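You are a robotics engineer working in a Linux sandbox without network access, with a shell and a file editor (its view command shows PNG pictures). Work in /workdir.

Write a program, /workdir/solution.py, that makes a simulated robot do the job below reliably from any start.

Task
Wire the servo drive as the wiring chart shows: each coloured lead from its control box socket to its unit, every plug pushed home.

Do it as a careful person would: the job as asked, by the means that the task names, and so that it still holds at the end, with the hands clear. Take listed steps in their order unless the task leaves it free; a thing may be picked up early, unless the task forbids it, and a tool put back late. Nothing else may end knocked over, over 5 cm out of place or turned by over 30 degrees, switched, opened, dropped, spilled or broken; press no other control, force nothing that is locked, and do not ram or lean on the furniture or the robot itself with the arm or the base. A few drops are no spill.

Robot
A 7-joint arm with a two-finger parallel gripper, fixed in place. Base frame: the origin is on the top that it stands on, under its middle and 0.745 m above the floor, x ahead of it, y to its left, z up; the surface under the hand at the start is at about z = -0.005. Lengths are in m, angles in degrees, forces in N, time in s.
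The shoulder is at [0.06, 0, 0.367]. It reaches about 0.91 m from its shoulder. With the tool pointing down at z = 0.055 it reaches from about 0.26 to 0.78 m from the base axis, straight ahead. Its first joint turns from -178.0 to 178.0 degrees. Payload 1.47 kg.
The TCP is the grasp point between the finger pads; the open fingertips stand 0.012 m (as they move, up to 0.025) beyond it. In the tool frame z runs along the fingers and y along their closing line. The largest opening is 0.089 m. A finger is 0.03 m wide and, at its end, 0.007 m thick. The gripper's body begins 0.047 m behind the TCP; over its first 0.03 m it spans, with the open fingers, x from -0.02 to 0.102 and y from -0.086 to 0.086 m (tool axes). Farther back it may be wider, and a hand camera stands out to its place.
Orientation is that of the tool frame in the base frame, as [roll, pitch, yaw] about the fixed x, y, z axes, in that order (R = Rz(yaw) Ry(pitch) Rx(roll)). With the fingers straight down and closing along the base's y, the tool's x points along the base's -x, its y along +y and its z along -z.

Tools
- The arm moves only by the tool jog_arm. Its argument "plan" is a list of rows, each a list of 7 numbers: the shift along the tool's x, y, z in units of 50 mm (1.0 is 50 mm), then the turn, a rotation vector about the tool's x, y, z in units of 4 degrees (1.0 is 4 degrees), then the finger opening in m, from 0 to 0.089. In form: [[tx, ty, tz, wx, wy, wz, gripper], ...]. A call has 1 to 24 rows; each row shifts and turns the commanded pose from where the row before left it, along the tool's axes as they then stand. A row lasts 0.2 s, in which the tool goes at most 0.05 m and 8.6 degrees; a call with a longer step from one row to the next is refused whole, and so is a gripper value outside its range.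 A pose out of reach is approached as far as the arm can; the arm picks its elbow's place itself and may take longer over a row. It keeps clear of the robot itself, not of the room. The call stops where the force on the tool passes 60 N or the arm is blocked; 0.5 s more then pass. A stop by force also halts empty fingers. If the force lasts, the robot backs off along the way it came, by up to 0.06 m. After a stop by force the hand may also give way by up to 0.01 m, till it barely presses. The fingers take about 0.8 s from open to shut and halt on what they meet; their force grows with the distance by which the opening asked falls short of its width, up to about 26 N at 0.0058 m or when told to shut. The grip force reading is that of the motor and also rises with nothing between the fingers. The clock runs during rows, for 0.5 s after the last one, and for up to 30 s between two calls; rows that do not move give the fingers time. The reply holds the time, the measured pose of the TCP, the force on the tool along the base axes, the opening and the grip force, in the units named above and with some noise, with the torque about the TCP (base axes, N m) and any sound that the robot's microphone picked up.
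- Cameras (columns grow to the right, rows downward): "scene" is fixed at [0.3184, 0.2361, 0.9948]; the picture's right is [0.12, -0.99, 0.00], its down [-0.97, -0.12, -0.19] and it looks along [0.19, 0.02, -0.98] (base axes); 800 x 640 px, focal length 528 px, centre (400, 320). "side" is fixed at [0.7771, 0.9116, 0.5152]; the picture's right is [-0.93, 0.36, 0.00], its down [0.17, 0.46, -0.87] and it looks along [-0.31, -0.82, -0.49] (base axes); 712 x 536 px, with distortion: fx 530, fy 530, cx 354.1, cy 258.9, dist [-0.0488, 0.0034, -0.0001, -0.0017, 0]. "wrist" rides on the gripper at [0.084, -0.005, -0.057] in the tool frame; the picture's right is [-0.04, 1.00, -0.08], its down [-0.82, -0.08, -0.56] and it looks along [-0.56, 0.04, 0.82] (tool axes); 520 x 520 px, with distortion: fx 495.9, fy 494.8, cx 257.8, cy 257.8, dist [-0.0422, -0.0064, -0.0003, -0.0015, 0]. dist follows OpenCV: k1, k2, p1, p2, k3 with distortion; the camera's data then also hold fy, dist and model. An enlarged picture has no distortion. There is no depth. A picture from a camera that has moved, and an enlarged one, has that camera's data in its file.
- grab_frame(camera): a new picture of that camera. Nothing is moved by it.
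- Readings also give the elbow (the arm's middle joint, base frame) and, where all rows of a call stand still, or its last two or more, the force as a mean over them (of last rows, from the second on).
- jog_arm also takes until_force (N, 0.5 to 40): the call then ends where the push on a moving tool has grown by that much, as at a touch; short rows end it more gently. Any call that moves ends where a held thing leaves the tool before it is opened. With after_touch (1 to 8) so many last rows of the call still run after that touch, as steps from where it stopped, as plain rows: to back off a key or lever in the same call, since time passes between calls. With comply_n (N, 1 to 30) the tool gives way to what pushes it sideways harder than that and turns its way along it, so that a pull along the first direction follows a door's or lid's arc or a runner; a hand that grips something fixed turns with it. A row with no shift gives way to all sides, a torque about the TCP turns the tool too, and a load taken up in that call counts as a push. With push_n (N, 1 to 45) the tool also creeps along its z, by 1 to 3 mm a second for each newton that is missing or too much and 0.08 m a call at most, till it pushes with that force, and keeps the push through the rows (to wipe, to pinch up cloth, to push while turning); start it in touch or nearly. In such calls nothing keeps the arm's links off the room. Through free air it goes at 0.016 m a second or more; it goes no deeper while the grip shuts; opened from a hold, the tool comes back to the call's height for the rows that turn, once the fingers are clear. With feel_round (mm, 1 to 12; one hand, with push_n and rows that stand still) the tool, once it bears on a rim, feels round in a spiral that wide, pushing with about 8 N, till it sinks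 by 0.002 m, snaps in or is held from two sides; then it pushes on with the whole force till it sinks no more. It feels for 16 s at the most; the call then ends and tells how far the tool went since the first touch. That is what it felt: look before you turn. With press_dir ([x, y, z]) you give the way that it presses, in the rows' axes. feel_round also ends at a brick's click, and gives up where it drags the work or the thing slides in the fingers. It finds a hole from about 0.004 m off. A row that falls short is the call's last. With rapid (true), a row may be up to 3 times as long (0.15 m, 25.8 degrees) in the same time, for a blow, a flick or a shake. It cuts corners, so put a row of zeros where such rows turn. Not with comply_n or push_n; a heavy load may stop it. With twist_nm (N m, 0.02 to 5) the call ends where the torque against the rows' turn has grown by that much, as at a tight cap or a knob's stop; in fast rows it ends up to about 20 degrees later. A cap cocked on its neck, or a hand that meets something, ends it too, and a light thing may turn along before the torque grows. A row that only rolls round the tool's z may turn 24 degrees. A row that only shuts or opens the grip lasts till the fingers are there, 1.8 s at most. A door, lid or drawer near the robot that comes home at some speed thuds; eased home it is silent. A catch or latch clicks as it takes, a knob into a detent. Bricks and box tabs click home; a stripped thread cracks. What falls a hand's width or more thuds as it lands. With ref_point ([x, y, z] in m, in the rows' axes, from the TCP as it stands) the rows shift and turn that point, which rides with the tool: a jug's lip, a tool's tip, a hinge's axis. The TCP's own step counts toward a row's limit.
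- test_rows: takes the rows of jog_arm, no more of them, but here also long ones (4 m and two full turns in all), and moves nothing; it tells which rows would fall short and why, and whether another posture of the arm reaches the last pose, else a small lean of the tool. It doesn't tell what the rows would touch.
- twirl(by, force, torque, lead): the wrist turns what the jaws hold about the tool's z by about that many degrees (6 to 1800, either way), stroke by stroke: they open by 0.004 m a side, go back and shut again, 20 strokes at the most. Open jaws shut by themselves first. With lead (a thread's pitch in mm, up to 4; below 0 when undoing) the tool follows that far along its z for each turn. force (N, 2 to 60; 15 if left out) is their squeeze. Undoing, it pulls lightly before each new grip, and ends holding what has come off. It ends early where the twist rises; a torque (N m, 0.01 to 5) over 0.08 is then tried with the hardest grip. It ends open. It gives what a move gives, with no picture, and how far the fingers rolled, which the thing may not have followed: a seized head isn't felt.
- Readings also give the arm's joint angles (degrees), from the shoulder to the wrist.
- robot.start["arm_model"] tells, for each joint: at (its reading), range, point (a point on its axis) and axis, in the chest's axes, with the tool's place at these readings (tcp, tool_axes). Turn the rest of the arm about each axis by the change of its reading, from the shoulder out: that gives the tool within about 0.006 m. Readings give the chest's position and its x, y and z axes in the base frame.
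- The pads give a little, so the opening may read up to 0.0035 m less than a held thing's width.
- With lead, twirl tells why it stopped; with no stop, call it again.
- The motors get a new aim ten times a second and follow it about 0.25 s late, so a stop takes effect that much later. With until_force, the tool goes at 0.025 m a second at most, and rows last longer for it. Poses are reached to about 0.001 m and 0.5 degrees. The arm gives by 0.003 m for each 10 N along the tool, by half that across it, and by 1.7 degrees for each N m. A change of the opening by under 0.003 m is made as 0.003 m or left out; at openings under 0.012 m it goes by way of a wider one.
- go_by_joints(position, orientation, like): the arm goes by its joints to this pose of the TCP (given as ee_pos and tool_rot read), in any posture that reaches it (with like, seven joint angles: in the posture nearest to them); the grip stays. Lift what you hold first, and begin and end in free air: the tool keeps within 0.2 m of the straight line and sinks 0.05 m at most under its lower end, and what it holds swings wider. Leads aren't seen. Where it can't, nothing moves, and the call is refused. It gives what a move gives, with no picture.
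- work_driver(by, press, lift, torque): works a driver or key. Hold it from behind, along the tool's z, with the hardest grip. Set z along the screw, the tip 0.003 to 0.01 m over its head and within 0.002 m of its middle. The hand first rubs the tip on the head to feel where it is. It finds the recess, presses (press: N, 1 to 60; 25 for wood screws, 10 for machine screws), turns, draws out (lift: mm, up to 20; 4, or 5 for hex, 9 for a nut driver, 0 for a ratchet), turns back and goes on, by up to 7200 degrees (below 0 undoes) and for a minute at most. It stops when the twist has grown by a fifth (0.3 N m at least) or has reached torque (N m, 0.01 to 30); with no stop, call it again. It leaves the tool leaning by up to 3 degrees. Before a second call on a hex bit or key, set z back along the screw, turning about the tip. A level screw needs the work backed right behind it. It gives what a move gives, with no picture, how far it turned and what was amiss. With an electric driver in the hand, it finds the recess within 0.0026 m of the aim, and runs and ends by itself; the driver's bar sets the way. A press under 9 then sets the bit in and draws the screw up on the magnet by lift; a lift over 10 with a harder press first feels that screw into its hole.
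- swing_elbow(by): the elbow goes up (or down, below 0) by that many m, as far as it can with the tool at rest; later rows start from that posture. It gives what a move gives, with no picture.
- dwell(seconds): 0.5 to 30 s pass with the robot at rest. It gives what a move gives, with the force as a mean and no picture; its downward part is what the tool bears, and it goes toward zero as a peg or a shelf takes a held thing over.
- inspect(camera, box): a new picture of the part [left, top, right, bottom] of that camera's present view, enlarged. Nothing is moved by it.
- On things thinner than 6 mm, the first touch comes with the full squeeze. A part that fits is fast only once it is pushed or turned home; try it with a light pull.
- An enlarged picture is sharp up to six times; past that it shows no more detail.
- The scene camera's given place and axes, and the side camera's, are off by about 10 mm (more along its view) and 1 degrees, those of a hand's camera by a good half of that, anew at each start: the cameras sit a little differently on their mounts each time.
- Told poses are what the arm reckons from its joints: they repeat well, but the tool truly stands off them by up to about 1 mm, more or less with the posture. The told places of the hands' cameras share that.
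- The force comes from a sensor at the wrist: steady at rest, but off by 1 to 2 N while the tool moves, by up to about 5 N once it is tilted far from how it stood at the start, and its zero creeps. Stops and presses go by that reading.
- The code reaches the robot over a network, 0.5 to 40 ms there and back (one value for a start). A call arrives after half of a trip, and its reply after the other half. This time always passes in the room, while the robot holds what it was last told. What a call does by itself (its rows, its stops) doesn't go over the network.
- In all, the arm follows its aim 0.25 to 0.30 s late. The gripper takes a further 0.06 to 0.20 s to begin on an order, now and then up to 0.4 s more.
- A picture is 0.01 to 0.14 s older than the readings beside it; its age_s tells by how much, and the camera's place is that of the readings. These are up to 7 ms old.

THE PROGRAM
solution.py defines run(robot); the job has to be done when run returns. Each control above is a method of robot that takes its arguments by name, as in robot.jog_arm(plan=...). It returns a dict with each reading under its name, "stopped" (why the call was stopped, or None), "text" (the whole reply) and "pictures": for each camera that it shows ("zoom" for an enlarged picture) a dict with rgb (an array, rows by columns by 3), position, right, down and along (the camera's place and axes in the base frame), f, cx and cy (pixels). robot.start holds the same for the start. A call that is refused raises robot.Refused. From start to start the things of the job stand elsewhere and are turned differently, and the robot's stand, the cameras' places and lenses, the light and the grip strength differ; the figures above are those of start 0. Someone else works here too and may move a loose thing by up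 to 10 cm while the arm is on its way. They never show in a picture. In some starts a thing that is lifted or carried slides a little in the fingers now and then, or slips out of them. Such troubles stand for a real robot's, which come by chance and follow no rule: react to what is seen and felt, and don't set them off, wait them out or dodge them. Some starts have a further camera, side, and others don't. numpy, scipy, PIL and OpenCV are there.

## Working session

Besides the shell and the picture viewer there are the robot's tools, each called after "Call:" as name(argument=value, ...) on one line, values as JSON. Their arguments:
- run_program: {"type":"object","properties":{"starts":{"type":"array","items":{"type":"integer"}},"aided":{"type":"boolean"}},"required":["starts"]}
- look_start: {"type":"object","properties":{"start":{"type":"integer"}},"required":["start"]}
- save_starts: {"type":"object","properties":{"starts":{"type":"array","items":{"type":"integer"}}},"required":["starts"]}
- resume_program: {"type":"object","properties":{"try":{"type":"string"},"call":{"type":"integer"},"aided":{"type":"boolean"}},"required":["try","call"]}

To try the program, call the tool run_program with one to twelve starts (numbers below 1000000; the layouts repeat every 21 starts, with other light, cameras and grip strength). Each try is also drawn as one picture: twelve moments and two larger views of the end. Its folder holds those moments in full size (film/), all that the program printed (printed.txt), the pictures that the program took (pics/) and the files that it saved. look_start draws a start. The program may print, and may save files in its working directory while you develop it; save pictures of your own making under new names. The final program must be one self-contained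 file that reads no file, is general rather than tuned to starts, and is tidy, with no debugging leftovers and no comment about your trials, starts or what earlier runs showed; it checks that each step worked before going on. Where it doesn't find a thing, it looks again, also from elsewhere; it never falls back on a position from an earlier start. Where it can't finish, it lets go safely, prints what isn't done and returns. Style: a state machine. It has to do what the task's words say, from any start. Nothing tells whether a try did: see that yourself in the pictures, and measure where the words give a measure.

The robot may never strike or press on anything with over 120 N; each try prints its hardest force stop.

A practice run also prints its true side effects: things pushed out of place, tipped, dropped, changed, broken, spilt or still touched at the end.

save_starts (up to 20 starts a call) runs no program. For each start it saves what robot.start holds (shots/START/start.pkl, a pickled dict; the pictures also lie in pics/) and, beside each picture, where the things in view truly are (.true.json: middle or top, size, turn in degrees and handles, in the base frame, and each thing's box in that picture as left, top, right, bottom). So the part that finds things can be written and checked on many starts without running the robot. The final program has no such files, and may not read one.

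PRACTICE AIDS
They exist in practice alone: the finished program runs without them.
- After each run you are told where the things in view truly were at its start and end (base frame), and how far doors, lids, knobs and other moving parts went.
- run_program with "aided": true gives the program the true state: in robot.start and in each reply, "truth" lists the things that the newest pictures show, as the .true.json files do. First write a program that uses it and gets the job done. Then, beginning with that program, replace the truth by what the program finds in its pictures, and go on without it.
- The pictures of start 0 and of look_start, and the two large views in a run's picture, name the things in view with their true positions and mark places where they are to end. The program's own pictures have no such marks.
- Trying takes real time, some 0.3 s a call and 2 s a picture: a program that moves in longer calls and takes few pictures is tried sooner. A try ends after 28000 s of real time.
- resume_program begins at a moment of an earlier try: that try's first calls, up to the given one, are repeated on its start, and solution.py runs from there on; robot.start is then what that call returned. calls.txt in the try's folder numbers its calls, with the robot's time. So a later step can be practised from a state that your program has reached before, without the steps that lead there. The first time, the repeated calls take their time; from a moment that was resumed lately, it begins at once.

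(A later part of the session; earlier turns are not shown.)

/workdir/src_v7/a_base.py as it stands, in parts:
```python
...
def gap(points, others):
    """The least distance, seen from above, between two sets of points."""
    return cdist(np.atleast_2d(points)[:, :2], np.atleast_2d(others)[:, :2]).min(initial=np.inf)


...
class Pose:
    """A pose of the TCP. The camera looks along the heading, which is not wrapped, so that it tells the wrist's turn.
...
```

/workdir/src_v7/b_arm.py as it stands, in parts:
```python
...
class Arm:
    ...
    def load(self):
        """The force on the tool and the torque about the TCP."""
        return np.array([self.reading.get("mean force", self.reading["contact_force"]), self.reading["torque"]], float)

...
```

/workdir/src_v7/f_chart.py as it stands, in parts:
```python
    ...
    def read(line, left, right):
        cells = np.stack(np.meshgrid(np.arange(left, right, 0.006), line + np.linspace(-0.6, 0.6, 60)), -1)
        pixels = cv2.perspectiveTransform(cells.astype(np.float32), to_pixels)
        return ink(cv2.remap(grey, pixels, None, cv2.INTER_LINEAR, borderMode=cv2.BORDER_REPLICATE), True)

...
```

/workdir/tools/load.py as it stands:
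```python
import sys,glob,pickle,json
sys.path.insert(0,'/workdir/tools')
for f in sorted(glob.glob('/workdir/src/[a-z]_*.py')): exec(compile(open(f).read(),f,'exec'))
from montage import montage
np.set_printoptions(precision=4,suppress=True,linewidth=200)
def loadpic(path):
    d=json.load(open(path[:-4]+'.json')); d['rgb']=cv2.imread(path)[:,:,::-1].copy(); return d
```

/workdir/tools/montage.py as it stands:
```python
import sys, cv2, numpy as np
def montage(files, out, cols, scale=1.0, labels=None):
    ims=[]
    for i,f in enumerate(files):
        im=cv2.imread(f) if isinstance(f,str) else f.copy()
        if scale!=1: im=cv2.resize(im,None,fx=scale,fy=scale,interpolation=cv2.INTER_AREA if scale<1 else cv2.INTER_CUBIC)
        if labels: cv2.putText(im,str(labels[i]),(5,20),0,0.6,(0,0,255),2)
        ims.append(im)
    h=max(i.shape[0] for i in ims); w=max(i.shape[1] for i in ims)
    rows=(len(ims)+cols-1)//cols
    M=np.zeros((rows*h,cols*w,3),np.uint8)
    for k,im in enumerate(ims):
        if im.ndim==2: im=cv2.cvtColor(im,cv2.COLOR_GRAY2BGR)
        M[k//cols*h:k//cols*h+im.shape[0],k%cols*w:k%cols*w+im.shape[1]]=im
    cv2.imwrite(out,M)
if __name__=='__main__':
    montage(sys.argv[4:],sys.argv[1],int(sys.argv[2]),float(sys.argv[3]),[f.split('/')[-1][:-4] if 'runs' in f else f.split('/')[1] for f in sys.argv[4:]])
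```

Call:
run_program(starts=[1014,27,69,90,39,81,1009,1018,10,25], aided=true)

```text
start 1014: the program ran to its end; ended at 1141 s after 584 calls; force stops 0; side effects: none; picture: runs/038_start1014/film.png
truly, at the start (base frame, m): red lead middle [0.486, -0.396, -0.004]; red plug middle [0.507, -0.29, 0.0], turned -43.0 degrees; red plug middle [0.593, -0.338, 0.0], turned -36.0 degrees; blue lead middle [0.347, -0.09, -0.005]; blue plug middle [0.401, 0.008, 0.0], turned -75.0 degrees; blue plug middle [0.475, -0.095, 0.0], turned -51.0 degrees; green lead middle [0.557, -0.239, -0.001]; green plug middle [0.522, -0.192, 0.0], turned -54.0 degrees; green plug middle [0.599, -0.225, 0.0], turned -27.0 degrees; yellow lead middle [0.558, -0.448, -0.005]; yellow plug middle [0.533, -0.317, 0.0], turned -20.0 degrees; yellow plug middle [0.679, -0.4, 0.0], turned -35.0 degrees; wiring chart middle [0.657, 0.047, 0.184], turned -45.0 degrees
truly, at the end (base frame, m): red lead middle [0.37, -0.075, 0.018]; red plug middle [0.367, 0.066, 0.035], turned -49.0 degrees; red plug middle [0.513, -0.1, 0.035], turned -49.0 degrees; blue lead middle [0.415, -0.14, 0.012]; blue plug middle [0.443, -0.02, 0.035], turned -48.0 degrees; blue plug middle [0.541, -0.132, 0.035], turned -49.0 degrees; green lead middle [0.631, -0.3, 0.023]; green plug middle [0.743, -0.362, 0.035], turned -49.0 degrees; green plug middle [0.569, -0.164, 0.035], turned -48.0 degrees; yellow lead middle [0.556, -0.303, 0.013]; yellow plug middle [0.597, -0.196, 0.035], turned -48.0 degrees; yellow plug middle [0.667, -0.275, 0.035], turned -49.0 degrees; wiring chart middle [0.657, 0.047, 0.184], turned -45.0 degrees
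tilt 351 -8.5
clasp 395 green
All four leads are wired.

start 27: the program ran to its end; ended at 994 s after 530 calls; force stops 0; side effects: none; picture: runs/038_start27/film.png
truly, at the start (base frame, m): red lead middle [0.486, -0.396, -0.004]; red plug middle [0.507, -0.29, 0.0], turned -43.0 degrees; red plug middle [0.593, -0.338, 0.0], turned -36.0 degrees; blue lead middle [0.347, -0.091, -0.005]; blue plug middle [0.4, 0.01, 0.0], turned -74.0 degrees; blue plug middle [0.473, -0.096, 0.0], turned -50.0 degrees; green lead middle [0.558, -0.24, -0.001]; green plug middle [0.534, -0.207, 0.0], turned -76.0 degrees; green plug middle [0.599, -0.225, 0.0], turned -27.0 degrees; yellow lead middle [0.558, -0.448, -0.005]; yellow plug middle [0.533, -0.317, 0.0], turned -22.0 degrees; yellow plug middle [0.68, -0.401, 0.0], turned -34.0 degrees; wiring chart middle [0.657, 0.047, 0.184], turned -45.0 degrees
truly, at the end (base frame, m): red lead middle [0.371, -0.076, 0.019]; red plug middle [0.367, 0.066, 0.035], turned -48.0 degrees; red plug middle [0.513, -0.1, 0.035], turned -49.0 degrees; blue lead middle [0.415, -0.139, 0.012]; blue plug middle [0.443, -0.02, 0.035], turned -49.0 degrees; blue plug middle [0.541, -0.132, 0.035], turned -49.0 degrees; green lead middle [0.613, -0.289, 0.032]; green plug middle [0.743, -0.361, 0.035], turned -51.0 degrees; green plug middle [0.569, -0.164, 0.035], turned 132.0 degrees; yellow lead middle [0.557, -0.304, 0.013]; yellow plug middle [0.597, -0.195, 0.035], turned -49.0 degrees; yellow plug middle [0.668, -0.275, 0.035], turned -49.0 degrees; wiring chart middle [0.657, 0.047, 0.184], turned -45.0 degrees
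tilt 307 10.0
316 pick: the fingers don't hold the lead
tilt 341 3.0
clasp 455 green
All four leads are wired.

start 69: the program ran to its end; ended at 1568 s after 869 calls; force stops 0; side effects: none; picture: runs/038_start69/film.png
truly, at the start (base frame, m): red lead middle [0.486, -0.396, -0.004]; red plug middle [0.507, -0.29, 0.0], turned -43.0 degrees; red plug middle [0.593, -0.338, 0.0], turned -36.0 degrees; blue lead middle [0.348, -0.091, -0.005]; blue plug middle [0.402, 0.009, 0.0], turned -75.0 degrees; blue plug middle [0.475, -0.096, 0.0], turned -51.0 degrees; green lead middle [0.558, -0.24, -0.001]; green plug middle [0.533, -0.207, 0.0], turned -76.0 degrees; green plug middle [0.599, -0.225, 0.0], turned -27.0 degrees; yellow lead middle [0.558, -0.448, -0.005]; yellow plug middle [0.533, -0.317, 0.0], turned -21.0 degrees; yellow plug middle [0.68, -0.401, 0.0], turned -35.0 degrees
truly, at the end (base frame, m): red lead middle [0.37, -0.076, 0.019]; red plug middle [0.367, 0.066, 0.035], turned -49.0 degrees; red plug middle [0.513, -0.1, 0.035], turned -50.0 degrees; blue lead middle [0.415, -0.14, 0.013]; blue plug middle [0.442, -0.02, 0.036], turned -50.0 degrees; blue plug middle [0.541, -0.132, 0.035], turned -49.0 degrees; green lead middle [0.609, -0.293, 0.033]; green plug middle [0.569, -0.164, 0.035], turned 131.0 degrees; green plug middle [0.743, -0.362, 0.035], turned 130.0 degrees; yellow lead middle [0.564, -0.311, 0.014]; yellow plug middle [0.597, -0.195, 0.035], turned -49.0 degrees; yellow plug middle [0.667, -0.275, 0.035], turned -49.0 degrees; wiring chart middle [0.657, 0.047, 0.184], turned -45.0 degrees
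276 approach: the lead is not where it was, or can't be gripped
294 pick: the fingers met something
no snap 341 green 7
push again 345 green 7
unseat 353 7
353 push_again: the fingers don't hold the lead
478 survey: no lead is seen that can be gripped
488 survey: no lead is seen that can be gripped
504 pick: the fingers don't hold the lead
526 pick: the fingers don't hold the lead
540 approach: the lead is not where it was, or can't be gripped
551 survey: no lead is seen that can be gripped
562 approach: the lead is not where it was, or can't be gripped
573 survey: no lead is seen that can be gripped
582 survey: no lead is seen that can be gripped
591 survey: no lead is seen that can be gripped
601 survey: no lead is seen that can be gripped
clasp 618 green
clasp 660 green
clasp 733 green
tilt 763 12.5
tilt 771 13.0
All four leads are wired.

start 90: the program ran to its end; ended at 1072 s after 539 calls; force stops 0; side effects: none; picture: runs/038_start90/film.png
truly, at the start (base frame, m): red lead middle [0.486, -0.396, -0.004]; red plug middle [0.507, -0.29, 0.0], turned -43.0 degrees; red plug middle [0.593, -0.338, 0.0], turned -36.0 degrees; blue lead middle [0.347, -0.093, -0.005]; blue plug middle [0.401, 0.008, 0.0], turned -73.0 degrees; blue plug middle [0.473, -0.096, 0.0], turned -50.0 degrees; green lead middle [0.558, -0.24, -0.001]; green plug middle [0.53, -0.201, 0.0], turned -66.0 degrees; green plug middle [0.599, -0.225, 0.0], turned -27.0 degrees; yellow lead middle [0.558, -0.448, -0.005]; yellow plug middle [0.532, -0.317, 0.0], turned -21.0 degrees; yellow plug middle [0.679, -0.401, 0.0], turned -35.0 degrees; wiring chart middle [0.657, 0.047, 0.184], turned -45.0 degrees; binding reel middle [0.383, 0.425, 0.004], turned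 155.0 degrees
truly, at the end (base frame, m): red lead middle [0.371, -0.076, 0.019]; red plug middle [0.367, 0.066, 0.035], turned -49.0 degrees; red plug middle [0.513, -0.1, 0.035], turned -49.0 degrees; blue lead middle [0.415, -0.14, 0.012]; blue plug middle [0.443, -0.02, 0.035], turned -49.0 degrees; blue plug middle [0.541, -0.132, 0.035], turned -49.0 degrees; green lead middle [0.614, -0.289, 0.026]; green plug middle [0.743, -0.362, 0.035], turned -50.0 degrees; green plug middle [0.569, -0.164, 0.035], turned 134.0 degrees; yellow lead middle [0.566, -0.313, 0.015]; yellow plug middle [0.597, -0.195, 0.035], turned -49.0 degrees; yellow plug middle [0.667, -0.276, 0.035], turned -49.0 degrees; wiring chart middle [0.657, 0.047, 0.184], turned -45.0 degrees
clasp 360 green
All four leads are wired.

start 39: the program ran to its end; ended at 1076 s after 542 calls; force stops 0; side effects: none; picture: runs/038_start39/film.png
truly, at the start (base frame, m): red lead middle [0.263, -0.278, -0.001]; red plug middle [0.39, -0.292, 0.002], turned -123.0 degrees; red plug middle [0.306, -0.37, 0.002], turned -127.0 degrees; blue lead middle [0.224, -0.071, -0.004]; blue plug middle [0.313, 0.006, 0.002], turned -68.0 degrees; blue plug middle [0.333, -0.089, 0.002], turned -89.0 degrees; green lead middle [0.261, -0.266, -0.002]; green plug middle [0.343, -0.17, 0.002], turned -66.0 degrees; green plug middle [0.38, -0.319, 0.002], turned -90.0 degrees; yellow lead middle [0.164, -0.514, -0.004]; yellow plug middle [0.29, -0.448, 0.002], turned -83.0 degrees; yellow plug middle [0.233, -0.601, 0.002], turned -125.0 degrees; wiring chart middle [0.623, -0.464, 0.203], turned -92.0 degrees
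truly, at the end (base frame, m): red lead middle [0.315, -0.2, 0.022]; red plug middle [0.404, -0.084, 0.037], turned -91.0 degrees; red plug middle [0.402, -0.305, 0.037], turned -91.0 degrees; blue lead middle [0.306, -0.281, 0.013]; blue plug middle [0.403, -0.199, 0.037], turned -91.0 degrees; blue plug middle [0.401, -0.348, 0.037], turned -91.0 degrees; green lead middle [0.32, -0.522, 0.024]; green plug middle [0.401, -0.39, 0.037], turned -91.0 degrees; green plug middle [0.398, -0.653, 0.037], turned -91.0 degrees; yellow lead middle [0.303, -0.5, 0.014]; yellow plug middle [0.401, -0.432, 0.037], turned -90.0 degrees; yellow plug middle [0.399, -0.539, 0.037], turned -91.0 degrees; wiring chart middle [0.623, -0.464, 0.203], turned -92.0 degrees
tilt 302 -12.0
All four leads are wired.

start 81: the program ran to its end; ended at 1153 s after 594 calls; force stops 0; side effects: none; picture: runs/038_start81/film.png
truly, at the start (base frame, m): red lead middle [0.264, -0.278, -0.002]; red plug middle [0.39, -0.291, 0.002], turned -123.0 degrees; red plug middle [0.308, -0.373, 0.002], turned -129.0 degrees; blue lead middle [0.225, -0.07, -0.004]; blue plug middle [0.312, 0.005, 0.002], turned -71.0 degrees; blue plug middle [0.337, -0.09, 0.002], turned -90.0 degrees; green lead middle [0.261, -0.266, -0.002]; green plug middle [0.344, -0.172, 0.002], turned -70.0 degrees; green plug middle [0.378, -0.318, 0.002], turned -88.0 degrees; yellow lead middle [0.164, -0.514, -0.004]; yellow plug middle [0.29, -0.448, 0.002], turned -83.0 degrees; yellow plug middle [0.234, -0.601, 0.002], turned -125.0 degrees; wiring chart middle [0.623, -0.464, 0.203], turned -92.0 degrees
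truly, at the end (base frame, m): red lead middle [0.315, -0.199, 0.024]; red plug middle [0.404, -0.084, 0.037], turned -91.0 degrees; red plug middle [0.402, -0.305, 0.037], turned -91.0 degrees; blue lead middle [0.305, -0.272, 0.014]; blue plug middle [0.403, -0.198, 0.037], turned -91.0 degrees; blue plug middle [0.402, -0.347, 0.037], turned -91.0 degrees; green lead middle [0.321, -0.524, 0.024]; green plug middle [0.401, -0.39, 0.037], turned -90.0 degrees; green plug middle [0.399, -0.654, 0.037], turned -90.0 degrees; yellow lead middle [0.302, -0.499, 0.014]; yellow plug middle [0.401, -0.432, 0.037], turned -90.0 degrees; yellow plug middle [0.399, -0.539, 0.036], turned -91.0 degrees; wiring chart middle [0.623, -0.464, 0.203], turned -92.0 degrees
xxxtilt 513 2.5
push again 542 green 7
no snap 564 green 7
All four leads are wired.

start 1009: the program ran to its end; ended at 954 s after 506 calls; force stops 0; side effects: none; picture: runs/038_start1009/film.png
truly, at the start (base frame, m): red lead middle [0.221, -0.541, -0.002]; red plug middle [0.324, -0.446, 0.004], turned -67.0 degrees; red plug middle [0.318, -0.588, 0.004], turned -72.0 degrees; blue lead middle [0.237, -0.254, -0.002]; blue plug middle [0.311, -0.164, 0.004], turned -54.0 degrees; blue plug middle [0.35, -0.245, 0.004], turned -62.0 degrees; green lead middle [0.192, -0.435, -0.002]; green plug middle [0.25, -0.35, 0.004], turned -53.0 degrees; green plug middle [0.284, -0.378, 0.004], turned -34.0 degrees; yellow lead middle [0.195, -0.67, -0.002]; yellow plug middle [0.296, -0.684, 0.004], turned -134.0 degrees; yellow plug middle [0.272, -0.765, 0.004], turned -118.0 degrees
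truly, at the end (base frame, m): red lead middle [0.261, -0.273, 0.025]; red plug middle [0.359, -0.174, 0.04], turned -94.0 degrees; red plug middle [0.345, -0.394, 0.04], turned -94.0 degrees; blue lead middle [0.247, -0.353, 0.017]; blue plug middle [0.351, -0.289, 0.04], turned -93.0 degrees; blue plug middle [0.342, -0.437, 0.04], turned -94.0 degrees; green lead middle [0.249, -0.607, 0.029]; green plug middle [0.339, -0.48, 0.04], turned -94.0 degrees; green plug middle [0.322, -0.743, 0.04], turned -94.0 degrees; yellow lead middle [0.23, -0.573, 0.017]; yellow plug middle [0.336, -0.523, 0.04], turned -94.0 degrees; yellow plug middle [0.329, -0.628, 0.04], turned -94.0 degrees; wiring chart middle [0.539, -0.578, 0.21], turned -89.0 degrees
All four leads are wired.

start 1018: the program ran to its end; ended at 1010 s after 509 calls; force stops 0; side effects: none; picture: runs/038_start1018/film.png
truly, at the start (base frame, m): red lead middle [0.672, 0.214, 0.001]; red plug middle [0.609, 0.317, 0.007], turned 2.0 degrees; red plug middle [0.729, 0.321, 0.007], turned 2.0 degrees; blue lead middle [0.307, 0.078, 0.001]; blue plug middle [0.183, 0.104, 0.007], turned 46.0 degrees; blue plug middle [0.293, 0.208, 0.007], turned 40.0 degrees; green lead middle [0.463, 0.126, 0.001]; green plug middle [0.392, 0.209, 0.007], turned 11.0 degrees; green plug middle [0.471, 0.242, 0.007], turned 14.0 degrees; yellow lead middle [0.804, -0.005, 0.001]; yellow plug middle [0.687, 0.049, 0.007], turned 48.0 degrees; yellow plug middle [0.838, 0.126, 0.007], turned 10.0 degrees; wiring chart middle [0.535, 0.482, 0.202], turned -2.0 degrees; binding reel middle [0.069, 0.558, 0.011], turned -12.0 degrees
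truly, at the end (base frame, m): red lead middle [0.315, 0.209, 0.027]; red plug middle [0.213, 0.308, 0.044], turned -4.0 degrees; red plug middle [0.432, 0.293, 0.043], turned -4.0 degrees; blue lead middle [0.393, 0.195, 0.02]; blue plug middle [0.328, 0.3, 0.043], turned -4.0 degrees; blue plug middle [0.476, 0.29, 0.043], turned -4.0 degrees; green lead middle [0.645, 0.197, 0.026]; green plug middle [0.52, 0.287, 0.043], turned -2.0 degrees; green plug middle [0.781, 0.269, 0.043], turned -5.0 degrees; yellow lead middle [0.607, 0.179, 0.027]; yellow plug middle [0.667, 0.277, 0.043], turned 176.0 degrees; yellow plug middle [0.563, 0.284, 0.043], turned 176.0 degrees; wiring chart middle [0.535, 0.482, 0.202], turned -2.0 degrees
All four leads are wired.

start 10: the program ran to its end; ended at 987 s after 493 calls; force stops 0; side effects: none; picture: runs/038_start10/film.png
truly, at the start (base frame, m): red lead middle [0.672, 0.214, 0.001]; red plug middle [0.609, 0.317, 0.007], turned 2.0 degrees; red plug middle [0.728, 0.321, 0.007], turned 2.0 degrees; blue lead middle [0.306, 0.077, 0.001]; blue plug middle [0.183, 0.103, 0.007], turned 44.0 degrees; blue plug middle [0.292, 0.207, 0.007], turned 40.0 degrees; green lead middle [0.464, 0.126, 0.001]; green plug middle [0.392, 0.21, 0.007], turned 12.0 degrees; green plug middle [0.472, 0.242, 0.007], turned 14.0 degrees; yellow lead middle [0.804, -0.005, 0.001]; yellow plug middle [0.686, 0.048, 0.007], turned 50.0 degrees; yellow plug middle [0.838, 0.127, 0.007], turned 9.0 degrees; wiring chart middle [0.535, 0.482, 0.202], turned -2.0 degrees; binding reel middle [0.069, 0.558, 0.011], turned -12.0 degrees
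truly, at the end (base frame, m): red lead middle [0.314, 0.209, 0.025]; red plug middle [0.213, 0.308, 0.043], turned -4.0 degrees; red plug middle [0.431, 0.293, 0.043], turned -5.0 degrees; blue lead middle [0.393, 0.195, 0.02]; blue plug middle [0.328, 0.3, 0.044], turned -4.0 degrees; blue plug middle [0.475, 0.29, 0.043], turned -4.0 degrees; green lead middle [0.646, 0.198, 0.025]; green plug middle [0.519, 0.288, 0.043], turned -4.0 degrees; green plug middle [0.782, 0.27, 0.043], turned -4.0 degrees; yellow lead middle [0.609, 0.179, 0.027]; yellow plug middle [0.667, 0.277, 0.043], turned 176.0 degrees; yellow plug middle [0.563, 0.285, 0.043], turned 176.0 degrees; wiring chart middle [0.535, 0.482, 0.202], turned -2.0 degrees
All four leads are wired.

start 25: the program ran to its end; ended at 1104 s after 558 calls; force stops 0; side effects: none; picture: runs/038_start25/film.png
truly, at the start (base frame, m): red lead middle [0.315, 0.063, -0.005]; red plug middle [0.427, 0.106, -0.001], turned -99.0 degrees; red plug middle [0.406, -0.014, 0.0], turned -99.0 degrees; blue lead middle [0.504, 0.397, -0.006]; blue plug middle [0.602, 0.319, -0.001], turned -157.0 degrees; blue plug middle [0.521, 0.315, -0.001], turned -112.0 degrees; green lead middle [0.487, 0.181, -0.006]; green plug middle [0.611, 0.217, -0.001], turned -99.0 degrees; green plug middle [0.564, 0.123, -0.001], turned -76.0 degrees; yellow lead middle [0.287, -0.006, -0.005]; yellow plug middle [0.388, -0.07, -0.001], turned -152.0 degrees; yellow plug middle [0.282, -0.125, -0.001], turned -153.0 degrees
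truly, at the end (base frame, m): red lead middle [0.585, 0.213, 0.019]; red plug middle [0.726, 0.233, 0.033], turned -132.0 degrees; red plug middle [0.574, 0.069, 0.034], turned -132.0 degrees; blue lead middle [0.528, 0.164, 0.012]; blue plug middle [0.648, 0.149, 0.033], turned -132.0 degrees; blue plug middle [0.547, 0.039, 0.033], turned -133.0 degrees; green lead middle [0.371, -0.037, 0.014]; green plug middle [0.519, 0.009, 0.033], turned -132.0 degrees; green plug middle [0.339, -0.185, 0.034], turned -133.0 degrees; yellow lead middle [0.381, 0.009, 0.018]; yellow plug middle [0.417, -0.101, 0.034], turned 49.0 degrees; yellow plug middle [0.491, -0.021, 0.033], turned 47.0 degrees; wiring chart middle [0.703, -0.075, 0.202], turned -135.0 degrees
All four leads are wired.
```

```bash
cd /workdir && cat > tools/tilts.py <<'EOF'
import sys,re
exec(open('/workdir/tools/load.py').read())
ims=[];lab=[]
for d in sys.argv[1:]:
    K=[k for k in pickle.load(open(f'{d}/kept.pkl','rb')) if k['tag']=='gripped']
    T=[float(l.split()[1]) for l in open(f'{d}/trace.txt') if l.startswith('TILT')]
    for k,t in zip(K,T):
        P=Pose(**k['pose']); C=[x for x in k['truth'] if x['name']==k['colour']+' plug']
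        c=min(C,key=lambda x:gap(np.array(x['centre']),k['plug'][0]),default=None); tt=c['tilt']-90 if c else None
        if t or tt:
            print(d,k['n'],k['colour'],k['socket'],'seen',t,'true',tt,'lean',k['grip']['lean'],'w',k['width'])
            ims.append(np.ascontiguousarray(k['picture']['rgb'][200:,100:420,::-1])); lab.append(f"{d[14:]} {k['n']} {t} {tt}")
if ims: montage(ims,'/tmp/m.png',5,1,lab)
EOF
python tools/tilts.py runs/038_*; grep -n "INSERT\|OFF\|TRY\|TILT" runs/038_start81/trace.txt | cut -c1-150 | tail -42 | head -34
```

```text
runs/038_start1014 351 green 7 seen -8.5 true -6 lean 12.0 w 0.0176
runs/038_start27 307 green 7 seen 10.0 true 10 lean 12.0 w 0.024
runs/038_start27 341 green 7 seen 3.0 true 3 lean 12.0 w 0.016
runs/038_start39 302 blue 1 seen -12.0 true -13 lean 4.0 w 0.016
runs/038_start69 321 green 7 seen 0.0 true -1 lean 12.0 w 0.0165
runs/038_start69 763 green 7 seen 12.5 true 13 lean 12.0 w 0.0238
runs/038_start69 771 green 7 seen 13.0 true 13 lean 19.0 w 0.0158
runs/038_start81 513 red 4 seen 2.5 true 0 lean 12.0 w 0.016
187:INSERT 141 yellow 3 roll 0 first [ 0.8 -8.5 -0. ] end [ 1.1  3.1 -2.4  0.3  0.2] max 27.2 snap
207:OFF yellow 3 0.3
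301:TILT 0.0 lean 12.0 length 24.4 29.1
308:TRY 0.0 0.0
324:INSERT 235 green 7 roll -25 first [-1.  -5.1 -0.4] end [ 1.9  6.1 -3.2 -1.6  0.1] max 19.6 snap
337:OFF green 7 -2.5
365:TILT 0.0 lean 4.0 length 25.6 29.1
372:TRY 0.0 0.0
384:TRY 3.4 3.4
399:INSERT 287 green 2 roll 0 first [ 0.2 -8.3 -1. ] end [ 1.9  3.  -2.2  0.2  0.5] max 20.1 snap
418:OFF green 2 0.1
472:TILT 0.0 lean 4.0 length 25.4 29.1
479:TRY 0.0 0.0
491:TRY 3.4 3.4
509:INSERT 363 blue 1 roll 0 first [  0.7 -10.7  -0.1] end [ 2.2  3.8 -3.4 -0.4 -0.3] max 34.0 snap
532:OFF blue 1 1.3
587:TILT 0.0 lean 12.0 length 24.4 29.1
594:TRY 0.0 0.0
610:INSERT 427 blue 5 roll 25 first [ 0.5 -6.2 -0.8] end [ 1.8  4.9 -2.3 -1.4 -0.8] max 16.1 snap
623:OFF blue 5 -2.9
676:TILT 0.0 lean 4.0 length 26.2 29.1
683:TRY 0.0 0.0
700:INSERT 492 red 0 roll 0 first [ 0.2 -9.9 -1.5] end [ 1.9  1.7 -3.5  0.4 -0.5] max 26.5 snap
715:OFF red 0 1.3
738:TILT 2.5 lean 12.0 length 22.7 29.1
745:TRY 0.0 0.0
759:INSERT 529 red 4 roll 25 first [ 1.4 -4.7 -0.3] end [ 1.8  5.1 -0.2 -0.1  0.3] max 10.0 snap
770:OFF red 4 -1.7
776:OFF yellow 6 3.5
780:OFF yellow 3 1.3
784:OFF green 7 1.7
788:OFF green 7 1.3
809:INSERT 564 green 7 roll -25 first [-0.  -1.3  0.3] end [ 2.6  6.5 -2.9 -4.1 -0.2] max 33.8 
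829:OFF green 7 1.5
```

View /tmp/m.png

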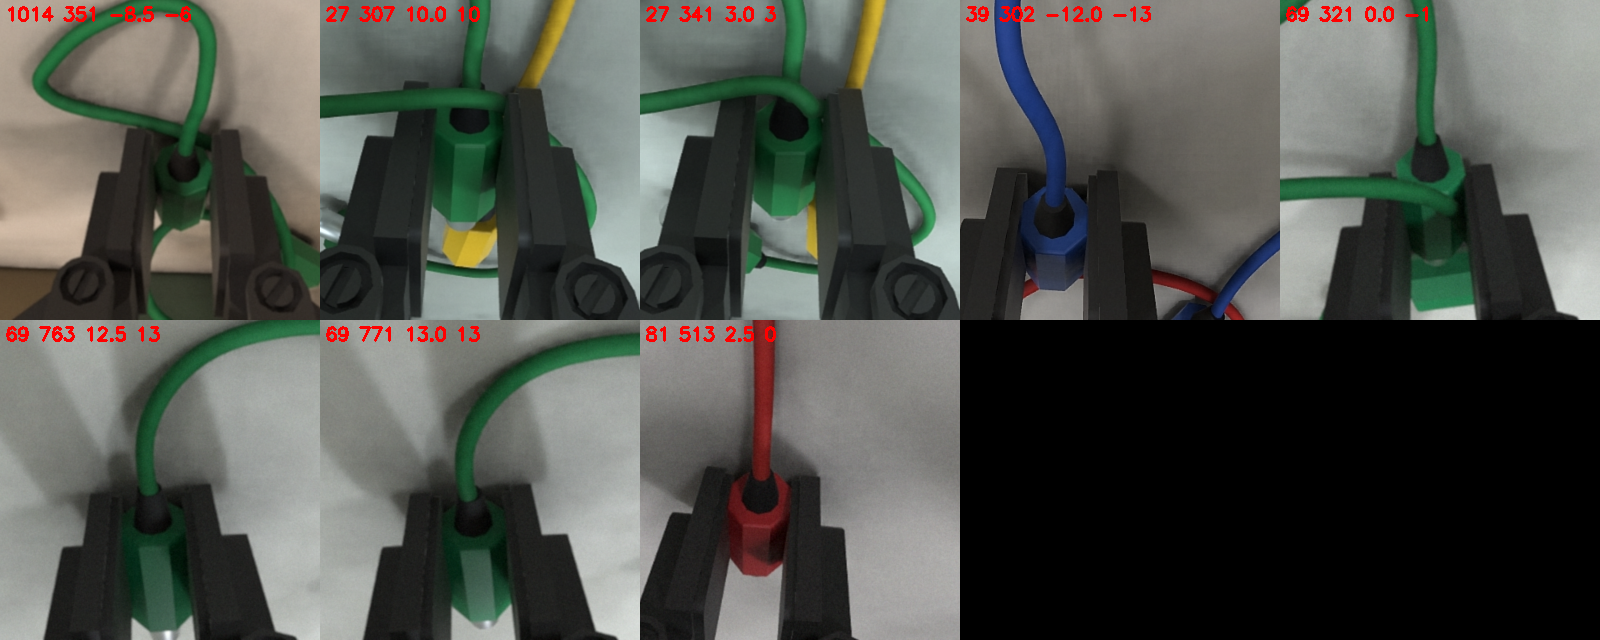

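```bash
cd /workdir && wc -l src/*.py && cat tools/build.sh && ls runs | tail -15 && grep -n "cal" runs/038_start81/trace.txt | head
```

```text
  199 src/a_base.py
  119 src/b_arm.py
   81 src/c_row.py
   62 src/d_room.py
  106 src/dev.py
  248 src/e_leads.py
   61 src/f_chart.py
  306 src/g_plan.py
  493 src/h_job.py
 1675 total
#!/bin/sh
cd /workdir; if [ "$1" = final ]; then cat src/[a-z]_*.py > solution.py; else cat src/[a-z]_*.py src/dev.py > solution.py; fi; python -m py_compile solution.py
029_start1014
029_start1018
031_start1018
036_start1009
037_start1009
038_start10
038_start1009
038_start1014
038_start1018
038_start25
038_start27
038_start39
038_start69
038_start81
038_start90
40:cal [ 2.6  0.3  0.2 -0.6 13.7  0.3] [ -63.1  -21.1   21.    63.2 -285.2 -170.2  169.5  284.4]
```

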